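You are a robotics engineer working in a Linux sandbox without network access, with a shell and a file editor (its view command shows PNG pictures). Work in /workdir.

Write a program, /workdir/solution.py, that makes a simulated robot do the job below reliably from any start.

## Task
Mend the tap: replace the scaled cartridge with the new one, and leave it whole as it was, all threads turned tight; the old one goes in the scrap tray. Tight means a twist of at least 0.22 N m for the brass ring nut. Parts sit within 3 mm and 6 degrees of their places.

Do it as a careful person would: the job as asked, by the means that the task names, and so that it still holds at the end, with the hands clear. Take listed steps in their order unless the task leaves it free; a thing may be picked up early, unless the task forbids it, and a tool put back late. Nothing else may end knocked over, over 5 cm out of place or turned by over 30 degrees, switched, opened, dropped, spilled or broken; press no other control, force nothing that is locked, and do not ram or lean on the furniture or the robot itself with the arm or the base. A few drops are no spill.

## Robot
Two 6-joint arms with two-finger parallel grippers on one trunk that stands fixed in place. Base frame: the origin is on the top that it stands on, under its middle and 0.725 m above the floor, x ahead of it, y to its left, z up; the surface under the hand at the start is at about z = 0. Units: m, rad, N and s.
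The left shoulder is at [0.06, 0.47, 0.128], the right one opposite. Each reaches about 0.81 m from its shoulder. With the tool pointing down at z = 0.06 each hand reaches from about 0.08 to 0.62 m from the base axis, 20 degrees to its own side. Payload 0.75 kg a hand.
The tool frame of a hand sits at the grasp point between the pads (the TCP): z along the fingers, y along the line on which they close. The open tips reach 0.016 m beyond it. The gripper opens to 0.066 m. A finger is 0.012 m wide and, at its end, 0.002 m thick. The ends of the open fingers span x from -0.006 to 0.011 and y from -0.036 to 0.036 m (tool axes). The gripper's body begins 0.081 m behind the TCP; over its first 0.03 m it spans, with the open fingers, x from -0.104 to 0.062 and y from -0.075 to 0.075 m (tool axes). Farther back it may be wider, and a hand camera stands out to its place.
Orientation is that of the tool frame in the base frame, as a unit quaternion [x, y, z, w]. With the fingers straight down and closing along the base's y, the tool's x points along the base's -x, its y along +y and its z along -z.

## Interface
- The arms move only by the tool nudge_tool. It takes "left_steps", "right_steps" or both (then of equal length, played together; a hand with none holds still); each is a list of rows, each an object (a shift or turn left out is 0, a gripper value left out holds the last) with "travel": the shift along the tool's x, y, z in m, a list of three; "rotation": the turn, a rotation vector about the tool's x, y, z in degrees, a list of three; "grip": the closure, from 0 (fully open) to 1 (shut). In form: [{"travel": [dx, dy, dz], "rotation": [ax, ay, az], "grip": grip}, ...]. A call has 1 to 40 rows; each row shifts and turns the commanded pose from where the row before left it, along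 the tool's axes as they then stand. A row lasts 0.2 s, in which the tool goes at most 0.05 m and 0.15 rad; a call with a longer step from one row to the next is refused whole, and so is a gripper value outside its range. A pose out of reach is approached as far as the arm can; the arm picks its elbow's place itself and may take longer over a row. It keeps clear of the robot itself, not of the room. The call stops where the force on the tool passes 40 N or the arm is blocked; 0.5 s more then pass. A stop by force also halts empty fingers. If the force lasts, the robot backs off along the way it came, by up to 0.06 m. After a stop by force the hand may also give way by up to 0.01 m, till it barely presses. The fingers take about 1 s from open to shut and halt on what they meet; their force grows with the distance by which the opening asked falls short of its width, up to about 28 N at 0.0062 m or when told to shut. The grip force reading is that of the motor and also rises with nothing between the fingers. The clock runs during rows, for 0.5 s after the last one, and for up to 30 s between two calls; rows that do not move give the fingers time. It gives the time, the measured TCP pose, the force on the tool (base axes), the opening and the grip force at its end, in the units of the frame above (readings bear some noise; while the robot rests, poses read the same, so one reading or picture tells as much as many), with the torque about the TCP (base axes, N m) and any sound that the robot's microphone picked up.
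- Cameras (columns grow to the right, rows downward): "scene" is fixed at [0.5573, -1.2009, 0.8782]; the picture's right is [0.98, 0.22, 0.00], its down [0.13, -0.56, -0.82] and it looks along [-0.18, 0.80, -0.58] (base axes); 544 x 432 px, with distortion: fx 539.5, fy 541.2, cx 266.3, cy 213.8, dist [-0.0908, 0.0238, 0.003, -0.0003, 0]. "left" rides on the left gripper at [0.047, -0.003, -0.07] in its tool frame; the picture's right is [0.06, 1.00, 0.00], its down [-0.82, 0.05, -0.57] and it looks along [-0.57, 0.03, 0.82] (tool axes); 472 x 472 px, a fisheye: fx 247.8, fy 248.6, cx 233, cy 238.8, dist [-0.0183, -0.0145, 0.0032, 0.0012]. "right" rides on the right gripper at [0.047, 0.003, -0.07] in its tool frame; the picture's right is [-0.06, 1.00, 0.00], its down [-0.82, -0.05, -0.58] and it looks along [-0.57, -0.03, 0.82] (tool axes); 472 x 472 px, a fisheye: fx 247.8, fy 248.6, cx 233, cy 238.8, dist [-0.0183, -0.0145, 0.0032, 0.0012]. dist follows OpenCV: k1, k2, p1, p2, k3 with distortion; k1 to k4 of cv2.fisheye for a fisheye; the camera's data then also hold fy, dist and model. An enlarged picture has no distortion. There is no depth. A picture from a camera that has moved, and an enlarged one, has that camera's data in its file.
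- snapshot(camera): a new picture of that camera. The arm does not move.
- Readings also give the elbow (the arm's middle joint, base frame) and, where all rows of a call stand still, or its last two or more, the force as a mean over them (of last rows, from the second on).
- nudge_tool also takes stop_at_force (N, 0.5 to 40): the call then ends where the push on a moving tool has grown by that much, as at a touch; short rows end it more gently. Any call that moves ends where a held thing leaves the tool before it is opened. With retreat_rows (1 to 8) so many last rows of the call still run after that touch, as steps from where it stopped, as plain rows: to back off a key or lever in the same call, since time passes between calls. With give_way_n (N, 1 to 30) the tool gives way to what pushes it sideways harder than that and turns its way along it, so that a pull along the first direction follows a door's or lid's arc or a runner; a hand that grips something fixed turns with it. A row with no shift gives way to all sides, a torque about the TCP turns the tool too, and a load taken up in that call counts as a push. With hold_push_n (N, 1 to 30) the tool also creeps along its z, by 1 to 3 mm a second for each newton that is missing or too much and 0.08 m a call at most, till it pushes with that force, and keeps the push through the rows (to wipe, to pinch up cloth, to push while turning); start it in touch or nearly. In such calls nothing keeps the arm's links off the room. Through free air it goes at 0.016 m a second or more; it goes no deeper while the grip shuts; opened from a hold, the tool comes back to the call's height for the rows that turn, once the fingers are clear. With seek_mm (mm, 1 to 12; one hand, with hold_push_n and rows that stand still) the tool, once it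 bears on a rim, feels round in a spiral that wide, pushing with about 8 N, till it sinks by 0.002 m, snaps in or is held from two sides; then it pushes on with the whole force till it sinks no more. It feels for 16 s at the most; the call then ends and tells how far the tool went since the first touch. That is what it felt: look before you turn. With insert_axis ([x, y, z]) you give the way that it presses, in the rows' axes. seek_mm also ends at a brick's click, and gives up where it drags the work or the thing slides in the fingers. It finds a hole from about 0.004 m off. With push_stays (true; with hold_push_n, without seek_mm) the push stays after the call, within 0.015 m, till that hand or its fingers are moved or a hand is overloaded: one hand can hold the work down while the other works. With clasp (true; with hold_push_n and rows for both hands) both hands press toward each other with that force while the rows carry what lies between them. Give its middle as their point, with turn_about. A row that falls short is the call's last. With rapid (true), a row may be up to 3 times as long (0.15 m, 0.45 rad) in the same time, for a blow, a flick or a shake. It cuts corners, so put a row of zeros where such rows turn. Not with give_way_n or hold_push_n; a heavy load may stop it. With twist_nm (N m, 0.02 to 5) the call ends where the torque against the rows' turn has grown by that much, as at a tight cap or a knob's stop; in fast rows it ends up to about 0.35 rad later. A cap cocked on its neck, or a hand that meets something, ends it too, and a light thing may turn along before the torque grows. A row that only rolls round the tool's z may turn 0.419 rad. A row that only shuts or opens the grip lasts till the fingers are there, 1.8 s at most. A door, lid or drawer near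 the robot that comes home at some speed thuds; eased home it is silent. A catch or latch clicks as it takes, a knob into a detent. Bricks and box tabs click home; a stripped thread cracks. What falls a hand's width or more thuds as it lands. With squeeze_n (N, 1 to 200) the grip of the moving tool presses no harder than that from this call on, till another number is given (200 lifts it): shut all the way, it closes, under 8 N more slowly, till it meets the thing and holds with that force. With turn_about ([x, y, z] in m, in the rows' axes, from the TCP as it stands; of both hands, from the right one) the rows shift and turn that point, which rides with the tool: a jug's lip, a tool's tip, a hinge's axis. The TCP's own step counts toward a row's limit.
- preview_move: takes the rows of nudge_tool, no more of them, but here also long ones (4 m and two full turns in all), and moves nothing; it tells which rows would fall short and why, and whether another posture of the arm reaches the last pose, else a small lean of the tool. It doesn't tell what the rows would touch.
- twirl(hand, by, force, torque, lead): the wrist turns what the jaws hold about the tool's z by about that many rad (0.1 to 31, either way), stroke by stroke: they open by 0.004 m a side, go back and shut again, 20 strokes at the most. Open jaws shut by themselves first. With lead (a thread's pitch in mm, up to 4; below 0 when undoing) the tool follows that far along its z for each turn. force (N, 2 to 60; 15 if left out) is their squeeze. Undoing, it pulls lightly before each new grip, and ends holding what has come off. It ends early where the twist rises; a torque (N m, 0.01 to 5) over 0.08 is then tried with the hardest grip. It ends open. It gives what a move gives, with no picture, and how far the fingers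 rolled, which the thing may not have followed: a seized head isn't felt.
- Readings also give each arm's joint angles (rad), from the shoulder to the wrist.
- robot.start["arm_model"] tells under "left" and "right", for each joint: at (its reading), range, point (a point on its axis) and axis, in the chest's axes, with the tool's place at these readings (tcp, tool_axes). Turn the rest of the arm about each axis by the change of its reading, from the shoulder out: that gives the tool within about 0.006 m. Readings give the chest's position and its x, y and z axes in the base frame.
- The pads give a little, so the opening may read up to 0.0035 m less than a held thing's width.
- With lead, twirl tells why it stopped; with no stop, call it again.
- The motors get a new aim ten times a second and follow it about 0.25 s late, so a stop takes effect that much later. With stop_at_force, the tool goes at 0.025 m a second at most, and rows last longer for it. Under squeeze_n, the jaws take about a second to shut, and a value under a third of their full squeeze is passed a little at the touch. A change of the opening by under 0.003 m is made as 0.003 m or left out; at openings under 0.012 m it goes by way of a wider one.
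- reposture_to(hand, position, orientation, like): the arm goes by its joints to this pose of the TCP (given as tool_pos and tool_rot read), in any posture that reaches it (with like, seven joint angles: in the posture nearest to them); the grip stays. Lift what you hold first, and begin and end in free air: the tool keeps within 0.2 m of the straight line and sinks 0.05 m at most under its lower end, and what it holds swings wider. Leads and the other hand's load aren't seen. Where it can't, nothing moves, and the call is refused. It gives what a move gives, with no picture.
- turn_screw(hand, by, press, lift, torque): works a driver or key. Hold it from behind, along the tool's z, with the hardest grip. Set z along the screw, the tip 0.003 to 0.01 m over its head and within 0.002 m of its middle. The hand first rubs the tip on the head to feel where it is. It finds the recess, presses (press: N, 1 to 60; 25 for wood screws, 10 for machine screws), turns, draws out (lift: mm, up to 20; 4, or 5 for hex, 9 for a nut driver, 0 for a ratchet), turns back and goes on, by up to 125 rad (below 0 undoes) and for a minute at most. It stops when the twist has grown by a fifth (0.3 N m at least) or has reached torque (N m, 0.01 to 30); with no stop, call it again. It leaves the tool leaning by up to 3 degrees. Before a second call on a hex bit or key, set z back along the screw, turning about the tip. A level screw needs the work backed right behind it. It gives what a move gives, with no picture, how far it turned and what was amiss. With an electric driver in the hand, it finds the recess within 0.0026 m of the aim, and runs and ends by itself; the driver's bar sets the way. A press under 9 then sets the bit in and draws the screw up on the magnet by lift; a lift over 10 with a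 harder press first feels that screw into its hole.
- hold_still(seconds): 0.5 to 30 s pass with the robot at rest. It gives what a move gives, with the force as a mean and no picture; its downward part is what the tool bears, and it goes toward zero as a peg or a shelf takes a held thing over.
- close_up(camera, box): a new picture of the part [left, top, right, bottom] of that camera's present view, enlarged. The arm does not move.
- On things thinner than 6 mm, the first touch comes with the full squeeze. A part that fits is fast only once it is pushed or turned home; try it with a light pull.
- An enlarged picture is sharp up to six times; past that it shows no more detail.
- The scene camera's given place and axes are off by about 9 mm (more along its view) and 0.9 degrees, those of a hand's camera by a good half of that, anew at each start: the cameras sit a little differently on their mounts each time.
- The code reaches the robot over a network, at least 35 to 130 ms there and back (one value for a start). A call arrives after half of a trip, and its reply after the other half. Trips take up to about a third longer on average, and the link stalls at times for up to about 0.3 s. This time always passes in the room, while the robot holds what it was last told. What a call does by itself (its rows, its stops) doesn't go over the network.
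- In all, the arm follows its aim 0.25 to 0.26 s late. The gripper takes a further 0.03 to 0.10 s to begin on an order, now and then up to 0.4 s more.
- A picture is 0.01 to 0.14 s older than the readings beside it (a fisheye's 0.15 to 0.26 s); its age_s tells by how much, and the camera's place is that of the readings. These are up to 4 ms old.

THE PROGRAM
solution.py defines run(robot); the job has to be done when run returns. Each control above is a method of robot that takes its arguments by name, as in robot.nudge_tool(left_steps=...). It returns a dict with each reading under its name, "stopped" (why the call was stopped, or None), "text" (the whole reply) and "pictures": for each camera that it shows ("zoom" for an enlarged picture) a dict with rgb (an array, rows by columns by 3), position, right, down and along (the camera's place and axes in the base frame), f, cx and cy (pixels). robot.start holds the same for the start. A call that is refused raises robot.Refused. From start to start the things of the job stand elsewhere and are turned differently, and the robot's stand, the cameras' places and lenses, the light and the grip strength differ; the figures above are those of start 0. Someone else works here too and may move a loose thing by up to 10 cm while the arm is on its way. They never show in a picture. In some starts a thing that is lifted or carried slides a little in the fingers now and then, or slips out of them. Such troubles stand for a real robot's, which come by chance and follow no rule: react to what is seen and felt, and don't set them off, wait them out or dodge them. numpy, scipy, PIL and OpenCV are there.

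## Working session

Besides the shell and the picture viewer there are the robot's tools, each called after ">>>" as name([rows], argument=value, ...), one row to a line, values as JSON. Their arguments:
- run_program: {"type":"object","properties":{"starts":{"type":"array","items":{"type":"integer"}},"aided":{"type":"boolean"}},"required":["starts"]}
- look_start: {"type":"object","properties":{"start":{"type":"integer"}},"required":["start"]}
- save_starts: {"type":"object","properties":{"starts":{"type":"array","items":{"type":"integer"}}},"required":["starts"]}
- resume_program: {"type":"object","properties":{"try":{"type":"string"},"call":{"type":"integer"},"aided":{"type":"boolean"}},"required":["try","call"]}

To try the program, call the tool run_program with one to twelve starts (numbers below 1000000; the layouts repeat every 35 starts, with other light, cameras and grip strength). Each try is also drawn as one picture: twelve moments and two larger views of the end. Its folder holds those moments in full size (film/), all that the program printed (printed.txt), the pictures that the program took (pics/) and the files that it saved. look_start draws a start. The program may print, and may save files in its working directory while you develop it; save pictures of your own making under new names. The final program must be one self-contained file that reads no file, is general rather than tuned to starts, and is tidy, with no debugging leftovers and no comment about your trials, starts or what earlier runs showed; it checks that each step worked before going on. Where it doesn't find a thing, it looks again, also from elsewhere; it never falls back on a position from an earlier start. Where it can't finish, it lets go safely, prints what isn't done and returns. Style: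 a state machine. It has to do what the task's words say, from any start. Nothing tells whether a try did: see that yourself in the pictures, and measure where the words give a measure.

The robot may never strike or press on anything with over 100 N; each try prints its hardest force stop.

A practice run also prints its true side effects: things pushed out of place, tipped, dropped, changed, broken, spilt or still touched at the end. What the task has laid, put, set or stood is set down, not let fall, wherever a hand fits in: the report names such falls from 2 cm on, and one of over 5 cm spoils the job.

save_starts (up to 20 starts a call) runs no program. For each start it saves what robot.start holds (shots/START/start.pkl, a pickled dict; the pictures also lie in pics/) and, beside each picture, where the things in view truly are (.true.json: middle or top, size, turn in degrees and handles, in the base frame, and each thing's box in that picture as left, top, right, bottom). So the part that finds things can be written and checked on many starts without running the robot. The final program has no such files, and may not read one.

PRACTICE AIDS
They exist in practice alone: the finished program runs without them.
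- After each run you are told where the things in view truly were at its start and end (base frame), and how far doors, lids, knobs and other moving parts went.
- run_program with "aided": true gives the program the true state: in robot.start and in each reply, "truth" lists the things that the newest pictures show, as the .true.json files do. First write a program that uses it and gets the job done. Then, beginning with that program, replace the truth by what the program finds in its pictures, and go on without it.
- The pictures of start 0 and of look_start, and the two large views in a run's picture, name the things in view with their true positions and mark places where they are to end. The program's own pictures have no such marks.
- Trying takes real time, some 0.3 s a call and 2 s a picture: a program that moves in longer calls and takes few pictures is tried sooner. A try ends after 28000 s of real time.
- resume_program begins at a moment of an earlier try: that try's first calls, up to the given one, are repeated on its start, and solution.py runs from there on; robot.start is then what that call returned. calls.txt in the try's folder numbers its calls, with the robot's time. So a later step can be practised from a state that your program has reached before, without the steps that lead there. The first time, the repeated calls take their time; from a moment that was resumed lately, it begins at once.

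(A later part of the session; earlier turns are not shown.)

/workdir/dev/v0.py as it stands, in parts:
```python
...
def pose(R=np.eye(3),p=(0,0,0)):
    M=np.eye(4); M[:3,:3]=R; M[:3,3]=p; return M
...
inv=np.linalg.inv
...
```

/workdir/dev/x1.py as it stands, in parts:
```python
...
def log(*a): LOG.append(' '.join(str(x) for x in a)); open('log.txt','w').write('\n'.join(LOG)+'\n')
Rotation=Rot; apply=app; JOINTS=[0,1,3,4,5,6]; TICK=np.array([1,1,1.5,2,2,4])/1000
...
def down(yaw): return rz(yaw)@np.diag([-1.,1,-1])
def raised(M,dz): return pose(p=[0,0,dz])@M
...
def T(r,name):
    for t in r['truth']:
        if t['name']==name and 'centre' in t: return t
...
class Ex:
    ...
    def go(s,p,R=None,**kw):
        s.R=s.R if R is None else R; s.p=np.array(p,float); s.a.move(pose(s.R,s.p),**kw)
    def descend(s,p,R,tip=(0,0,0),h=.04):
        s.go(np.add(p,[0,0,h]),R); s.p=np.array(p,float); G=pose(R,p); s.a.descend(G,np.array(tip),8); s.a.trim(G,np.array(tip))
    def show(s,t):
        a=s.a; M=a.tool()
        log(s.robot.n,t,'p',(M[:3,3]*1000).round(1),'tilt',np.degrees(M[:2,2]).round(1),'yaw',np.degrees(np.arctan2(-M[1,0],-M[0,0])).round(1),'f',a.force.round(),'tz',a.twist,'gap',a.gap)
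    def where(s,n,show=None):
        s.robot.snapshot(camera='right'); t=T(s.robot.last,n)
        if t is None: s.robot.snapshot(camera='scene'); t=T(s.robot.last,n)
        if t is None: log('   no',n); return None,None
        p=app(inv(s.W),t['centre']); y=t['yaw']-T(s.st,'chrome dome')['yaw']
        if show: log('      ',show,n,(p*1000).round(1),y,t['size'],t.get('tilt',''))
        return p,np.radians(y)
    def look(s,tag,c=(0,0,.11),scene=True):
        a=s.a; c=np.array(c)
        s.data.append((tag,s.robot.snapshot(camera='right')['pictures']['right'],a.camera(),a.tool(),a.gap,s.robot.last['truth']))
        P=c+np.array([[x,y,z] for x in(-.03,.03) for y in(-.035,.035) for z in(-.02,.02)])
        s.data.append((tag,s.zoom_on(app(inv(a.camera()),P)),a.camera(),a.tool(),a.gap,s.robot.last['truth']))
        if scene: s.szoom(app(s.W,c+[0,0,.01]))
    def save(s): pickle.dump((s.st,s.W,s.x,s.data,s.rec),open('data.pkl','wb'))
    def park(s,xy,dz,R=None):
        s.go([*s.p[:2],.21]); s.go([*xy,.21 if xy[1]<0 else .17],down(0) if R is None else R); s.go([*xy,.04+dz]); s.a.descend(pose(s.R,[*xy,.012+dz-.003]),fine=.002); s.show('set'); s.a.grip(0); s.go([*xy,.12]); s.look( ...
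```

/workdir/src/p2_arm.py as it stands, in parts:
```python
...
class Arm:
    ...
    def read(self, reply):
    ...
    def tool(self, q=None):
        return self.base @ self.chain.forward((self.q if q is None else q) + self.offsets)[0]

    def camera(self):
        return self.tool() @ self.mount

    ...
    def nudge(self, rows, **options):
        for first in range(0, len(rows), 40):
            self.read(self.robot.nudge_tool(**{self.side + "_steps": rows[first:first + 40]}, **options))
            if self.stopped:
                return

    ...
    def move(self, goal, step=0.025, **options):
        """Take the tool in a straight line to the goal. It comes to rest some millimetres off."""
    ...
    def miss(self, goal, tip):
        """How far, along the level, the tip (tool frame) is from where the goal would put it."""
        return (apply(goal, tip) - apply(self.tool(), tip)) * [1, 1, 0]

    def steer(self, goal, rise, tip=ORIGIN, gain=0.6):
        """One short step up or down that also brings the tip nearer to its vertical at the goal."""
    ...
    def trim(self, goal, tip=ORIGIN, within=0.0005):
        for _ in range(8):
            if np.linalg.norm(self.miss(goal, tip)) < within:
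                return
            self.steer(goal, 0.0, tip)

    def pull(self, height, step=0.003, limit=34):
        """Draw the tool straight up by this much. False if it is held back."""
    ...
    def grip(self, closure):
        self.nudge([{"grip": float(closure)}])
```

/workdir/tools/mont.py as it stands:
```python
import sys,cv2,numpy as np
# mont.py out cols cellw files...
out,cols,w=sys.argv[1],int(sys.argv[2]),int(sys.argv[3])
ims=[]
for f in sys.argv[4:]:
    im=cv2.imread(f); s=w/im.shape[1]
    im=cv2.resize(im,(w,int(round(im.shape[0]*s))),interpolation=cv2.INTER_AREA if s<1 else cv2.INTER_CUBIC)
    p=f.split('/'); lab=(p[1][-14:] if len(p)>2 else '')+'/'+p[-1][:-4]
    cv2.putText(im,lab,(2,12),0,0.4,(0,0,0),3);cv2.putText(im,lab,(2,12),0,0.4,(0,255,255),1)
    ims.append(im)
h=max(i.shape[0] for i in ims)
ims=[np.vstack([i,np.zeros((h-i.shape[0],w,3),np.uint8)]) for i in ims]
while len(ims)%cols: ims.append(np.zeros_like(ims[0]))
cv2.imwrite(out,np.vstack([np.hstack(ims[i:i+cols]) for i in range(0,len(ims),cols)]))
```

```bash
cd /workdir; tools/lg 017 220
```

```text
calib 10 0.2237984714266395 [6.74 -2.14 -5.84 1.17] [0.27 0.18 -0.23 -2.66 -0.97 -0.27] [2.61 -1.21 1.67] [-0.11 0.29 -0.01]
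41 grip lever p [1.8 -0.3 139.4] tilt [-0 -0] yaw 0.4 f [0 2 1] tz 0.07 gap 0.0413
46 HEARD pop
lever (0, 0) at rim [0.5 -0.2] end [0.1 0.2] -2.7/1 -2.7/2 -3.0/4 -4.2/4 -5.0/4 tilt 1 0.0413
lever (1, 0) at rim [0.6 -0.5] end [0.5 0.1] -1.5/2 -2.7/4 -4.2/5 -5.3/5 tilt 1 0.0413
lever (-1, 0) at rim [-0.6 0.3] end [-0.2 0.4] -2.6/1 -2.7/2 -4.1/2 -5.4/2 tilt 1 0.0413
lever (0, 1) at rim [-0.3 0.6] end [-0.3 0.6] -0.1/4 -0.3/7 -0.4/9 tilt 1 0.0413
lever (0, -1) at rim [-0.7 -0 ] end [-0.2 -0.3] -1.4/-0 -1.5/2 -1.9/3 -4.5/2 -6.3/1 tilt 1 0.0413
lever (0, 2) at rim [-0.5 1.3] end [-0.5 1.4] -0.2/6 -0.2/8 tilt 1 0.0413
lever (0, -2) at rim [0.2 -2 ] end [0.2 -2 ] 0.4/8 tilt 2 0.0413
lever (0, 3) at rim [0.1 3.9] end [0.1 4 ] 0.7/2 0.5/7 0.5/10 tilt 1 0.0413
lever (-2, 0) at rim [-2.2 -0.3] end [-0.1 0.5] 0.1/4 -2.0/2 -2.6/4 -4.0/2 -6.4/2 tilt 1 0.0413
lever (2, 0) at rim [0.7 0.5] end [1.3 0.4] -0.5/5 -0.5/7 -1.2/10 tilt 2 0.0413
home 14.2/2 12.1/2 10.2/2 8.1/2 6.3/3 4.1/2 3.2/2 1.8/5 1.3/10 1.3/12 1.1/14 0.9/19 1.0/20 -0.1/22 -0.4/22 -3.3/21 -3.4/22 -3.5/29
349 home p [2.5 0.3 135.8] tilt [0.5 0.3] yaw 0.2 f [1 -2 29] tz -0.03 gap 0.0413
 home tap lever [-26.7 -0 134 ] 1.0 [0.042, 0.096, 0.024] 0
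377 set p [59.7 -129.2 27.6] tilt [0.1 0 ] yaw 0.4 f [0 1 2] tz -0.02 gap 0.0413
404 grip dome p [2.1 -0.1 110.6] tilt [-0.2 -0.4] yaw 0.2 f [-3 -1 -0] tz -0.1 gap 0.0558
408 HEARD pop
 dome (0, 0) at rim [-0.8 1 ] end [0.2 1.6] -2.7/-0 -3.4/1 -3.4/3 -3.5/7 -3.4/8 tilt 0 0.055
 dome (1, 0) at rim [1.4 -0 ] end [1 -0.8] -0.6/3 -1.3/3 -2.2/3 -4.0/3 -5.2/3 tilt 2 0.055
 dome (-1, 0) at rim [-0.9 0.6] end [-0 1.4] -3.2/-0 -3.4/2 -3.8/3 -5.3/3 tilt 2 0.055
 dome (0, 1) at rim [-0.1 1.3] end [0.3 1.2] -2.7/3 -3.4/3 -4.6/3 -5.5/3 tilt 2 0.055
 dome (0, -1) at rim [-0.5 -1.3] end [0 -0.7] -0.6/2 -1.5/3 -1.8/3 -2.4/3 -3.9/3 -4.9/3 -5.8/3 tilt 1 0.055
 dome (0, 2) at rim [0 2.1] end [0 2.1] 2.3/9 tilt 2 0.055
 dome (0, -2) at rim [0.4 -2.2] end [-0.3 -2.3] -1.1/3 -2.0/3 -3.2/3 -5.0/3 -6.1/2 tilt 2 0.055
 dome (0, 3) at rim [-0.4 3 ] end [-0.4 3 ] 2.3/10 tilt 2 0.055
 dome (-2, 0) at rim [-2.2 0.3] end [-2.1 -0 ] -0.7/3 -1.3/3 -1.9/3 -3.5/3 -4.9/4 -6.9/3 tilt 2 0.055
 dome (2, 0) at rim [2.4 0.1] end [2.4 0.1] 1.0/8 tilt 6 0.055
home 11.1/-1 10.5/2 8.5/4 7.9/5 6.2/6 5.1/7 4.3/10 3.8/13 3.2/17 2.8/20 1.8/22 1.8/24 1.8/29
700 home p [2.5 0.2 112.4] tilt [0.3 0 ] yaw 0.4 f [-5 -6 29] tz -0.02 gap 0.055
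 home chrome dome [1 0.2 110 ] 0.0 [0.056, 0.056, 0.023] 1
726 set p [89.7 -208.6 27 ] tilt [0.1 0.3] yaw 0.3 f [-1 2 13] tz -0.19 gap 0.055
```

```bash
cd /workdir; cd src; python - <<'E'
s=open('p2_arm.py').read()
s=s.replace("self.steer(goal, 0.0, tip)","self.steer(goal, max(0.5 * (goal[2, 3] - self.tool()[2, 3]), 0.0), tip)")
open('p2_arm.py','w').write(s)
E
cd ../dev; sed -i 's/s.a.trim(G,np.array(tip))/s.a.trim(G,np.array(tip),.001)/' x1.py; cat > run18.py <<'E'
def seek(e,name,G,rim,tip,offs,F=8):
    a=e.a; tip=np.array(tip)
    for off in offs:
        H=pose(p=[off[0]/1000,off[1]/1000,0])@G
        a.move(raised(H,rim+.025),step=.005); a.descend(raised(H,rim+.002),tip); a.trim(H,tip); m=-a.miss(G,tip)*1000; t0=e.robot.mv['time_s']
        a.nudge([{}]*10,hold_push_n=F,seek_mm=4); r=e.robot.mv
        e.robot.snapshot(camera='right'); t=T(e.robot.last,name) or {}
        log(name[-5:],off,'from',m[:2].round(1),'end',(-a.miss(G,tip)*1000)[:2].round(1),'z',((a.tool()[2,3]-G[2,3])*1000).round(1),a.force.round(),'tilt',t.get('tilt'),a.gap,'t',round(r['time_s']-t0),{k:v for k,v in r.items() if not k.startswith(('left','right','chest')) and k not in('text','truth','pictures','time_s','stopped')} or '')
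        a.pull(max(0,G[2,3]+rim+.004-a.tool()[2,3]))
def press(e,G,F,step=.002):
    a=e.a; o=[]
    for i in range(45):
        a.steer(G,-step,gain=.3); o.append((a.tool()[2,3]*1000,a.force[2]))
        if a.force[2]>F or a.stopped: break
    log('press',' '.join('%.1f/%.0f'%x[:2] for x in o)); e.show('pressed')
def run(robot):
    e=Ex(robot); a=e.a
    offs=[(0,1),(0,-1.5),(1.5,0),(-1.5,0),(0,3),(2,-2)]
    try:
        e.descend([.0025,0,.141],down(0)); a.grip(1); e.show('grip lever'); G=a.tool(); a.pull(.02); tip=np.array((.0025,0,.02))
        seek(e,'tap lever',G,.016,tip,offs)
        a.move(raised(G,.04),step=.005); a.descend(raised(G,.018),tip); a.trim(G,tip); a.nudge([{}]*10,hold_push_n=8,seek_mm=4); e.show('in'); a.grip(0); e.go([0,0,.2]); e.look('lever loose'); e.where('tap lever','loose')
        a.grip(1); e.descend([.003,0,.165],down(0),h=.02); press(e,pose(down(0),e.p),34); e.where('tap lever','pressed'); a.pull(.005); e.go([0,0,.2]); a.grip(0); e.look('lever pressed'); e.where('tap lever','after')
        e.descend([.0025,0,.141],down(0)); a.grip(1); G=a.tool(); a.pull(.02)
        e.park([.06,-.13],G[2,3]-.121); e.look('dome at first')
        e.descend([.0025,0,.116],down(0)); a.grip(1); e.show('grip dome'); G=a.tool(); a.pull(.02)
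        seek(e,'chrome dome',G,.018,tip,[(0,3),(3,0),(-2,-2)])
        a.move(raised(G,.04),step=.005); a.descend(raised(G,.018),tip); a.trim(G,tip); press(e,G,8); a.grip(0); e.go([0,0,.2]); e.look('dome loose'); e.where('chrome dome','loose')
        a.grip(.55); e.descend([.003,0,.143],down(0),h=.03); press(e,pose(down(0),e.p),34); e.where('chrome dome','pressed'); a.pull(.005); e.go([0,0,.2]); a.grip(0); e.look('dome pressed'); e.where('chrome dome','after')
        e.descend([.0025,0,.116],down(0)); a.grip(1); e.show('grip dome'); G=a.tool(); a.pull(.02); e.park([.09,-.21],G[2,3]-.097)
    finally: e.save()
E
cat v0.py x1.py ../src/p2_arm.py run18.py > ../solution.py
```

```text
(no output)
```

>>> run_program(starts=[9], aided=true)

```text
start 9: the program ran to its end; ended at 852 s after 535 calls; force stops 0; side effects: none; picture: runs/018_start9/film.png
truly, at the start (base frame, m): mixer tap body middle [0.253, -0.25, 0.06], turned -103.0 degrees; new cartridge middle [0.297, -0.114, 0.044], turned -52.0 degrees; chrome dome middle [0.284, -0.257, 0.109], turned -103.0 degrees; tap lever middle [0.258, -0.251, 0.133], turned -103.0 degrees; scrap tray top [0.261, 0.066, 0.016], turned -88.0 degrees; plumbing board middle [0.32, -0.182, 0.006], turned -88.0 degrees; tap leaflet middle [0.595, -0.15, 0.133], turned -90.0 degrees
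truly, at the end (base frame, m): mixer tap body middle [0.253, -0.25, 0.06], turned -104.0 degrees; new cartridge middle [0.296, -0.113, 0.044], turned -52.0 degrees; brass ring nut middle [0.284, -0.258, 0.106], turned -103.0 degrees; chrome dome middle [0.323, -0.48, 0.024], turned -99.0 degrees; tap lever middle [0.285, -0.39, 0.024], turned -103.0 degrees; scaled cartridge middle [0.284, -0.258, 0.105], turned -104.0 degrees; scrap tray top [0.261, 0.066, 0.016], turned -88.0 degrees; plumbing board middle [0.32, -0.182, 0.006], turned -88.0 degrees; tap leaflet middle [0.595, -0.15, 0.133], turned -90.0 degrees; scrap tray middle [0.261, 0.066, 0.025], turned -88.0 degrees
```

```bash
cd /workdir; tools/lg 018 300
```

```text
calib 10 0.29339549138529813 [6.91 -2.09 -5.98 1.25] [0.27 0.24 -0.3 -2.68 -0.92 -0.25] [2.78 -1.36 1.61] [-0.16 0.24 -0.01]
33 grip lever p [3 -0.1 140.5] tilt [-0.2 0.1] yaw 0.1 f [1 1 3] tz 0.04 gap 0.0413
38 HEARD pop
59 STOP stopped in row 10 (right hand): it sank and bears again, or is held from two sides; the commanded pose is now the measured one
lever (0, 1) from [-0.1 0.5] end [0.3 0.2] z 0.6 [-3 -4 9] tilt 0 0.0413 t 7 {'the right tool went since the first touch': [0.0001, -0.0004, -0.0148], 'stopped in row 10 (right hand)': 'it sank and bears again, or is held from two sides; the commanded pose is now the measured one'}
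lever (0, -1.5) from [-0.8 -1.6] end [0.5 -0.1] z -0.3 [0 -1 10] tilt 2 0.0413 t 18 {'the right tool went since the first touch': [0.0005, -0.0011, -0.0009]}
121 STOP stopped in row 10 (right hand): it sank and bears again, or is held from two sides; the commanded pose is now the measured one
lever (1.5, 0) from [0.9 0 ] end [0.4 0.3] z -0.1 [1 -1 7] tilt 1 0.0413 t 3 {'the right tool went since the first touch': [-0.0005, 0.0, -0.0138], 'stopped in row 10 (right hand)': 'it sank and bears again, or is held from two sides; the commanded pose is now the measured one'}
151 STOP stopped in row 10 (right hand): it sank and bears again, or is held from two sides; the commanded pose is now the measured one
lever (-1.5, 0) from [-1.3 -0.5] end [0.1 0.1] z 0.0 [1 -2 7] tilt 0 0.0413 t 3 {'the right tool went since the first touch': [0.0001, -0.0005, -0.0139], 'stopped in row 10 (right hand)': 'it sank and bears again, or is held from two sides; the commanded pose is now the measured one'}
180 STOP stopped in row 10 (right hand): it sank and bears again, or is held from two sides; the commanded pose is now the measured one
lever (0, 3) from [-0.1 2.9] end [0.4 -0.5] z -0.2 [0 1 9] tilt 1 0.0413 t 9 {'the right tool went since the first touch': [-0.0024, -0.0051, -0.0149], 'stopped in row 10 (right hand)': 'it sank and bears again, or is held from two sides; the commanded pose is now the measured one'}
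lever (2, -2) from [2 -2.4] end [-0.1 -0.2] z -1.1 [0 -1 10] tilt 1 0.0413 t 18 {'the right tool went since the first touch': [-0.0013, 0.0006, -0.001]}
225 in p [1.6 -0.2 138.4] tilt [1.5 -0.1] yaw -0.6 f [1 -2 10] tz -0.01 gap 0.0413
 loose tap lever [-27.7 -0.2 134 ] 0.0 [0.042, 0.096, 0.024] 0
251 HEARD snap
press 162.8/3 161.6/5 161.5/9 161.5/12 161.5/15 161.3/19 161.2/20 161.0/22 160.3/23 160.3/25 160.3/27 160.3/31 160.3/34
255 pressed p [2.5 0.7 160.3] tilt [0.6 1.1] yaw 0.3 f [-9 -7 34] tz -0.01 gap 0.0
 pressed tap lever [-27.9 0.7 133 ] 0.0 [0.042, 0.096, 0.024] 2
 after tap lever [-27.7 -0.2 133 ] 0.0 [0.042, 0.096, 0.024] 0
293 HEARD pop
307 set p [60.1 -130.3 32 ] tilt [0.1 -0.1] yaw -0.1 f [-1 -1 9] tz -0.01 gap 0.0413
330 grip dome p [3.2 -0.5 114.6] tilt [0.2 0.1] yaw -0.2 f [2 1 4] tz 0.07 gap 0.055
334 HEARD pop
352 STOP stopped in row 10 (right hand): it sank and bears again, or is held from two sides; the commanded pose is now the measured one
 dome (0, 3) from [-0.4 2.9] end [0.4 -0.7] z 0.6 [-0 0 10] tilt 0 0.055 t 10 {'the right tool went since the first touch': [-0.0005, -0.004, -0.0151], 'stopped in row 10 (right hand)': 'it sank and bears again, or is held from two sides; the commanded pose is now the measured one'}
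382 STOP stopped in row 10 (right hand): it sank and bears again, or is held from two sides; the commanded pose is now the measured one
 dome (3, 0) from [2.6 -0 ] end [0.1 0.1] z -0.0 [1 -1 10] tilt 0 0.055 t 12 {'the right tool went since the first touch': [-0.0049, -0.0023, -0.0153], 'stopped in row 10 (right hand)': 'it sank and bears again, or is held from two sides; the commanded pose is now the measured one'}
 dome (-2, -2) from [-2.7 -2.2] end [-0.8 -0.5] z -1.3 [3 -1 10] tilt 0 0.055 t 18 {'the right tool went since the first touch': [-0.0014, -0.0002, -0.0009]}
press 131.0/3 129.4/3 127.7/3 125.0/3 123.6/3 121.0/3 119.6/3 117.9/3 116.0/3 114.9/7 113.5/8 113.2/15
449 pressed p [2.6 -0.6 113.2] tilt [0.4 0.3] yaw 0.1 f [-3 -1 15] tz 0.01 gap 0.055
 loose chrome dome [-0.7 -1.2 110 ] 3.0 [0.056, 0.056, 0.023] 0
476 HEARD snap
press 141.5/3 137.9/2 136.9/3 136.8/7 136.7/13 136.6/16 136.5/18 136.4/21 135.5/25 135.5/25 135.4/31 135.4/36
479 pressed p [1.9 0.8 135.4] tilt [0.2 0.9] yaw 0.6 f [-7 -1 36] tz -0.01 gap 0.031
 pressed chrome dome [0.2 -1 109 ] 4.0 [0.056, 0.056, 0.023] 0
 after chrome dome [0.2 -1 109 ] 4.0 [0.056, 0.056, 0.023] 0
509 grip dome p [2.6 -1 115.5] tilt [-0.3 -0.3] yaw 0.2 f [1 1 4] tz 0.13 gap 0.0548
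513 HEARD pop
529 set p [90 -210 30] tilt [0.1 0.2] yaw 0.0 f [-0 1 7] tz -0.13 gap 0.0548
```

```bash
cd /workdir
ls runs/003_start14/pics/*zoom*png runs/004_start14/pics/*zoom*png | head -20; python tools/mont.py pics/a.png 4 400 $(ls runs/003_start14/pics/*zoom*png | head -8)
```

```text
runs/004_start14/pics/001_zoom.png
runs/004_start14/pics/002_zoom.png
runs/004_start14/pics/003_zoom.png
runs/004_start14/pics/004_zoom.png
runs/004_start14/pics/005_zoom.png
runs/004_start14/pics/006_zoom.png
runs/004_start14/pics/007_zoom.png
runs/004_start14/pics/008_zoom.pngls: cannot access 'runs/003_start14/pics/*zoom*png': No such file or directory
ls: cannot access 'runs/003_start14/pics/*zoom*png': No such file or directory
Traceback (most recent call last):
  File "/workdir/tools/mont.py", line 11, in <module>
    h=max(i.shape[0] for i in ims)
ValueError: max() iterable argument is empty
```

View /workdir/pics/a.png

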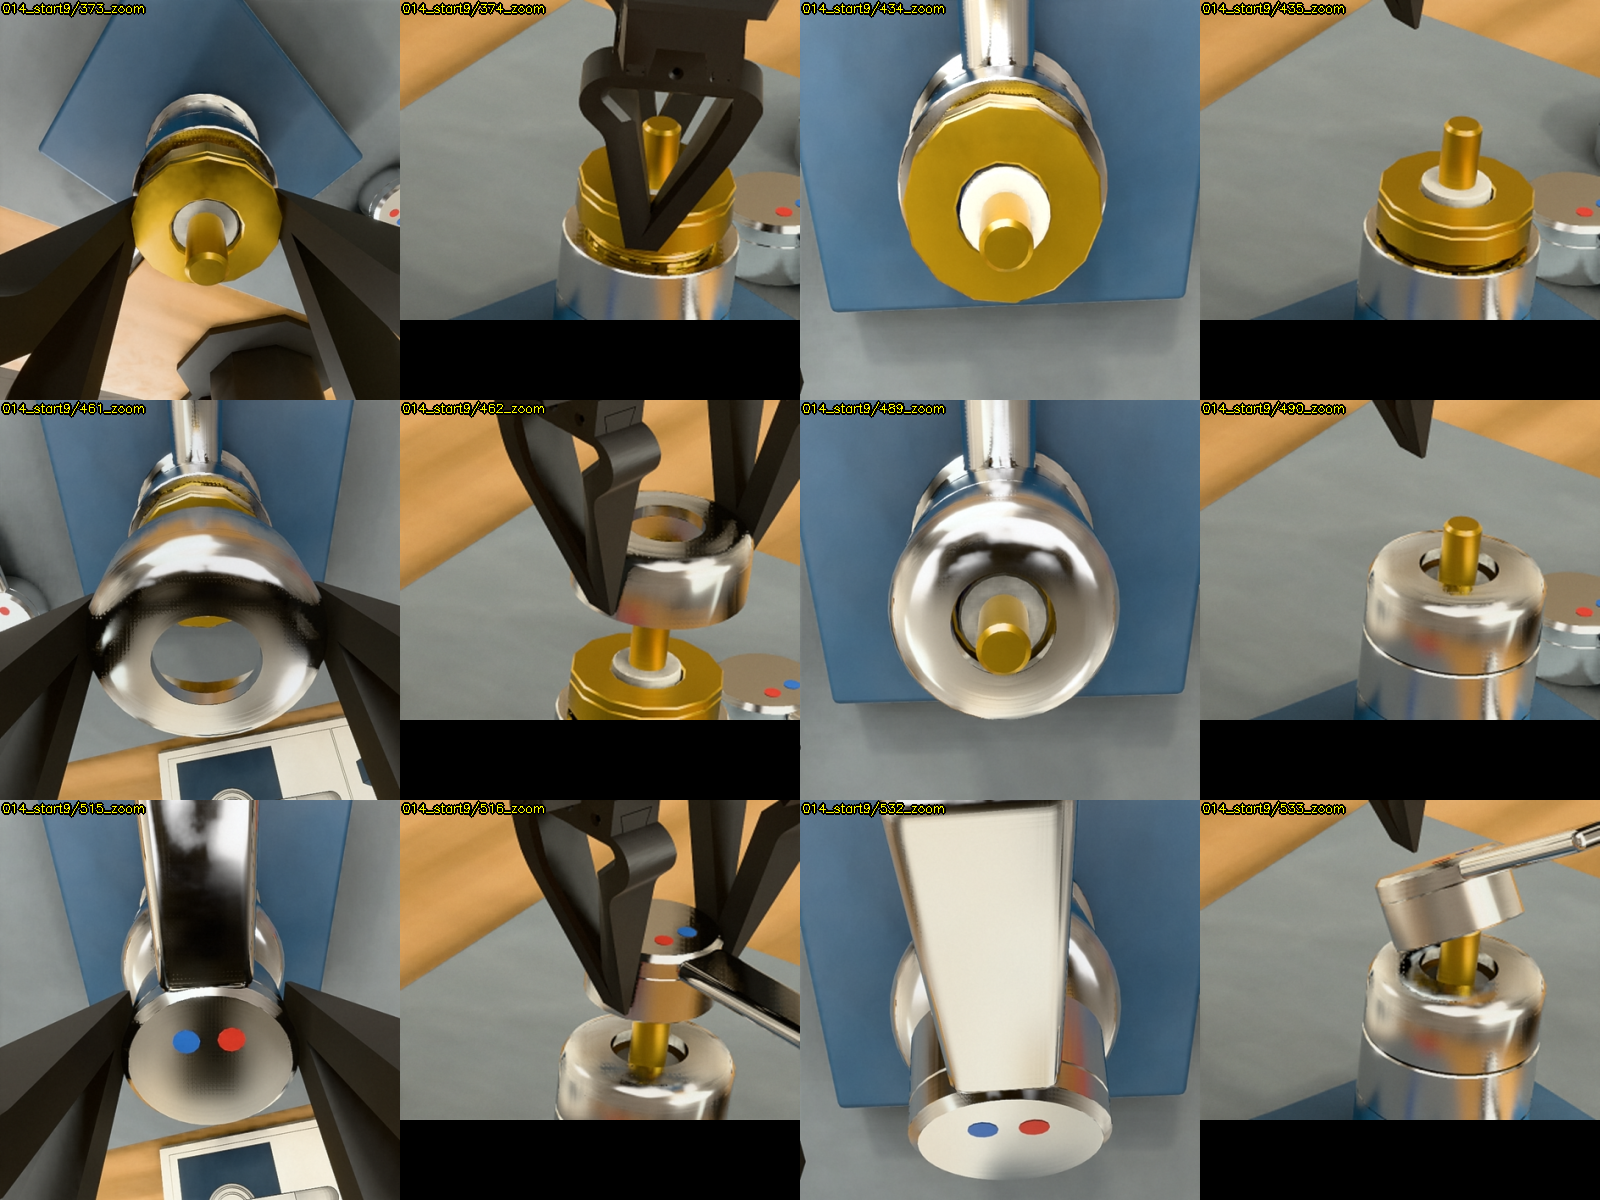

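```bash
cd /workdir; python tools/mont.py pics/a.png 4 380 $(ls runs/004_start14/pics/*zoom*png | head -8)
```

```text
(no output)
```

View /workdir/pics/a.png

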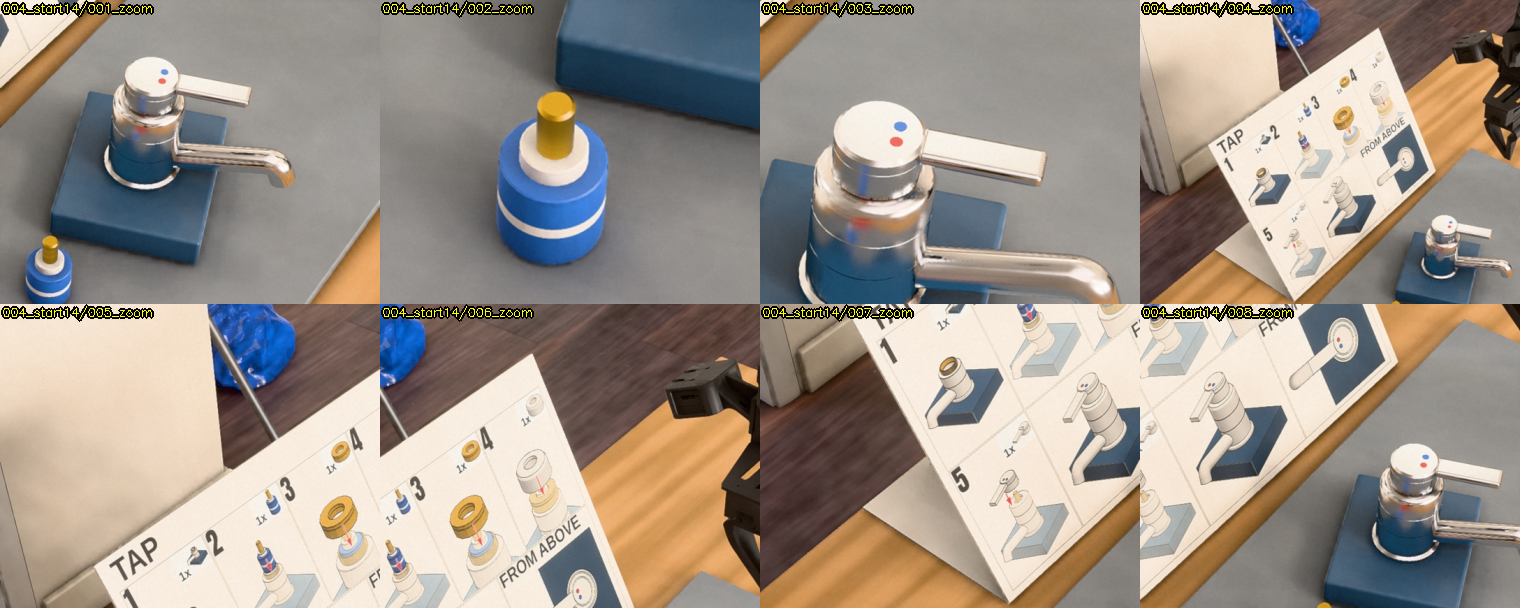

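```bash
cd /workdir/src; cat > p1_base.py <<'E'
"""Mend a mixer tap: swap its scaled cartridge for the new one.

The right hand does the work, guided by its own camera. The blue plate under the tap is the
landmark: it gives the work frame (origin on the tap's axis, z up from the table, the spout
toward -x) and, seen from several sides, the errors of the arm's joints and camera mount.
"""
from dataclasses import dataclass

import cv2
import numpy as np
from numpy.linalg import inv, norm
from scipy.ndimage import gaussian_filter1d
from scipy.spatial.transform import Rotation

JOINTS = [0, 1, 3, 4, 5, 6]                       # the readings that belong to real joints
STIFFNESS = np.array([43, 265, 227, 78, 37, 10])  # of the joints, N m per rad
REACH = 0.585                                     # from the shoulder to the wrist, with a margin
ROLL = 2.9                                        # the wrist's roll to either side, with a margin
PAD = np.array([0.0025, 0.0, 0.008])              # where the pads hold best, in the tool frame
TIP = np.array([0.003, 0.0, 0.0155])              # the ends of the fingers, in the tool frame
ORIGIN = np.zeros(3)
UP = np.array([0.0, 0.0, 1.0])

BOARD = 0.012                                     # height of the board's top
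TRAVEL = 0.205                                    # height at which the hand and its load clear the tap
PLATE_HALF = np.array([0.06, 0.07, 0.01435])
PLATE_MIDDLE = np.array([0.0, 0.0, 0.02765])
DOTS = np.array([[-0.008, -0.005, 0.024], [-0.008, 0.005, 0.024]])   # blue and red, on the lever


class Trouble(Exception):
    """A step did not work."""


# ---------------------------------------------------------------- geometry

def pose(rotation=np.eye(3), place=ORIGIN):
    matrix = np.eye(4)
    matrix[:3, :3], matrix[:3, 3] = rotation, place
    return matrix


def apply(frame, points):
    return np.asarray(points) @ frame[:3, :3].T + frame[:3, 3]


def unit(vectors):
    return vectors / np.maximum(norm(vectors, axis=-1, keepdims=True), 1e-12)


def about(vector):
    return Rotation.from_rotvec(vector).as_matrix()


def rotvec(rotation):
    return Rotation.from_matrix(rotation).as_rotvec()


def tidy(rotation):
    return Rotation.from_matrix(rotation).as_matrix()


def turned(yaw):
    return about([0.0, 0.0, yaw])


def motion(six):
    """The frame given by a shift and a rotation vector."""
    return pose(about(six[3:]), six[:3])


def heading(vector):
    return np.arctan2(vector[1], vector[0])


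def wrap(angle):
    return (angle + np.pi) % (2 * np.pi) - np.pi


def down(yaw, lean=0.0):
    """The tool pointing down, its camera looking toward the yaw, its fingers leaning that way too."""
    return turned(yaw) @ about([0.0, -lean, 0.0]) @ np.diag([-1.0, 1.0, -1.0])


def raised(frame, rise):
    return pose(place=rise * UP) @ frame


def at_height(frame, height):
    return raised(frame, height - frame[2, 3])


def tilt(frame):
    return np.arccos(np.clip(frame[2, 2], -1.0, 1.0))


def solve(residuals, start, scale, spread, rounds=3):
    """Robust least squares; spread is how far from zero each unknown is expected to lie."""
    x = np.array(start, float)
    for _ in range(rounds):
        r = residuals(x)
        slopes = np.transpose([(residuals(x + 1e-6 * e) - r) / 1e-6 for e in np.eye(len(x))])
        weights = 1 / (1 + (r / scale) ** 2) ** 2 / scale ** 2
        curvature = slopes.T @ (slopes * weights[:, None]) + np.diag(1 / np.square(spread))
        x -= np.linalg.solve(curvature, slopes.T @ (weights * r) + x / np.square(spread))
    return x


# ---------------------------------------------------------------- pictures

class View:
    """A picture of the hand camera, plain (a fisheye's) or enlarged, with the camera's pose."""

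    def __init__(self, picture):
        self.rgb = picture["rgb"].astype(np.float32)
        self.focal = np.array([picture["f"], picture.get("fy", picture["f"])])
        self.centre = np.array([picture["cx"], picture["cy"]])
        self.bend = picture["dist"] if picture.get("model") == "fisheye" else None
        self.pose = pose(tidy(np.c_[picture["right"], picture["down"], picture["along"]]), picture["position"])

    def stretch(self, angle):
        return 1 + sum(k * angle ** (2 * i + 2) for i, k in enumerate(self.bend))

    def project(self, points, camera=None):
        points = apply(inv(self.pose if camera is None else camera), points)
        if self.bend is None:
            flat = points[..., :2] / np.maximum(points[..., 2:], 1e-4)
        else:
            angle = np.arctan2(norm(points[..., :2], axis=-1, keepdims=True), points[..., 2:])
            flat = unit(points[..., :2]) * angle * self.stretch(angle)
        return flat * self.focal + self.centre

    def rays(self, pixels):
        flat = (np.asarray(pixels, float) - self.centre) / self.focal
        if self.bend is None:
            local = unit(np.concatenate([flat, np.ones_like(flat[..., :1])], -1))
        else:
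            angle = radius = norm(flat, axis=-1, keepdims=True)
            for _ in range(8):
                angle = radius / self.stretch(angle)
            local = np.concatenate([unit(flat) * np.sin(angle), np.cos(angle)], -1)
        return local @ self.pose[:3, :3].T

    def inside(self, pixels, margin=4):
        size = np.array(self.rgb.shape[1::-1])
        within = ((pixels > margin) & (pixels < size - 1 - margin)).all(-1)
        if self.bend is not None:
            within &= norm((pixels - self.centre) / self.focal, axis=-1) < 0.98
        return within

    def sample(self, pixels):
        pixels = pixels.astype(np.float32)
        return cv2.remap(self.rgb, pixels[..., 0], pixels[..., 1], cv2.INTER_LINEAR, borderMode=cv2.BORDER_REPLICATE)

    def normals(self, points, outward, along):
        """The pixels of points on edges, and the edges' outward normals in the picture."""
        pixels = self.project(points)
        normals = unit(self.project(points + 1e-4 * along) - pixels)[:, ::-1] * [1, -1]
        away = ((self.project(points + 1e-4 * outward) - pixels) * normals).sum(1)
        return pixels, normals * np.where(away < 0, -1, 1)[:, None]

    def profiles(self, pixels, normals, reach):
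        """The colours across edges: offsets in pixels, and a row of colours for each edge point."""
        offsets = np.arange(-reach, reach + 0.1, 0.5)
        lines = pixels[:, None] + offsets[:, None] * normals[:, None]
        sideways = (normals[:, ::-1] * [1, -1])[:, None]
        return offsets, sum(self.sample(lines + k * sideways) for k in (-1, 0, 1)) / 3


class Map:
    """What a view shows on a square piece of a plane, which is the xy plane of a frame."""

    def __init__(self, view, frame, half, cell):
        steps = np.arange(-round(half / cell), round(half / cell) + 1) * cell
        self.cell = cell
        self.points = apply(frame, np.dstack([*np.meshgrid(steps, steps), np.zeros((len(steps),) * 2)]))
        pixels = view.project(self.points)
        self.rgb = view.sample(pixels)
        self.seen = view.inside(pixels)


def peaks(offsets, values):
    """Where along the offsets each row of values is highest, and how high."""
    best, rows = np.clip(values.argmax(1), 1, len(offsets) - 2), np.arange(len(values))
    before, top, after = (values[rows, best + k] for k in (-1, 0, 1))
    between = np.clip(0.5 * (before - after) / np.minimum(before - 2 * top + after, -1e-9), -1, 1)
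    return offsets[best] + between * (offsets[1] - offsets[0]), top


def summits(values, count, apart):
    """The cells of the highest peaks of a map that lie some cells apart."""
    values, found = values.astype(np.float32), []
    for _ in range(count):
        cell = np.unravel_index(values.argmax(), values.shape)
        found.append(cell)
        cv2.circle(values, (int(cell[1]), int(cell[0])), int(apart), -1e9, -1)
    return found


def blur(values, cells):
    return cv2.GaussianBlur(values.astype(np.float32), (0, 0), cells)


def ratio(rgb, top, bottom):
    return np.log((rgb[..., top] + 8) / (rgb[..., bottom] + 8))


def blueness(rgb):
    return ratio(rgb, 2, 0)


def redness(rgb):
    return ratio(rgb, 0, 1)
E
cd ..; cat > /tmp/v.py <<'E'
exec(open('src/p1_base.py').read())
import pickle,json
np.set_printoptions(precision=2,suppress=True,linewidth=200)
ims=[]
for s in range(35):
    st=pickle.load(open(f'shots/{s}/start.pkl','rb')); T={}
    for c in ['scene','left','right']:
        for t in json.load(open(f'shots/{s}/pics/000_{c}.true.json'))['things']:
            if 'centre' in t: T[t['name']]=t
    v=View(st['pictures']['right']); d=T['chrome dome']
    m=Map(v,pose(place=[*st['right_tool_pos'][:2],.04]),.4,.004)
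    im=(m.rgb*m.seen[...,None]).astype(np.uint8)[...,::-1].copy()
    c=(np.array(d['centre'][:2])-st['right_tool_pos'][:2])/.004+100; cv2.circle(im,(int(c[0]),int(c[1])),2,(0,255,0),-1); ims.append(im)
cv2.imwrite('pics/a.png',np.vstack([np.hstack(ims[i:i+7]) for i in range(0,35,7)]))
E
python /tmp/v.py
```

```text
(no output)
```

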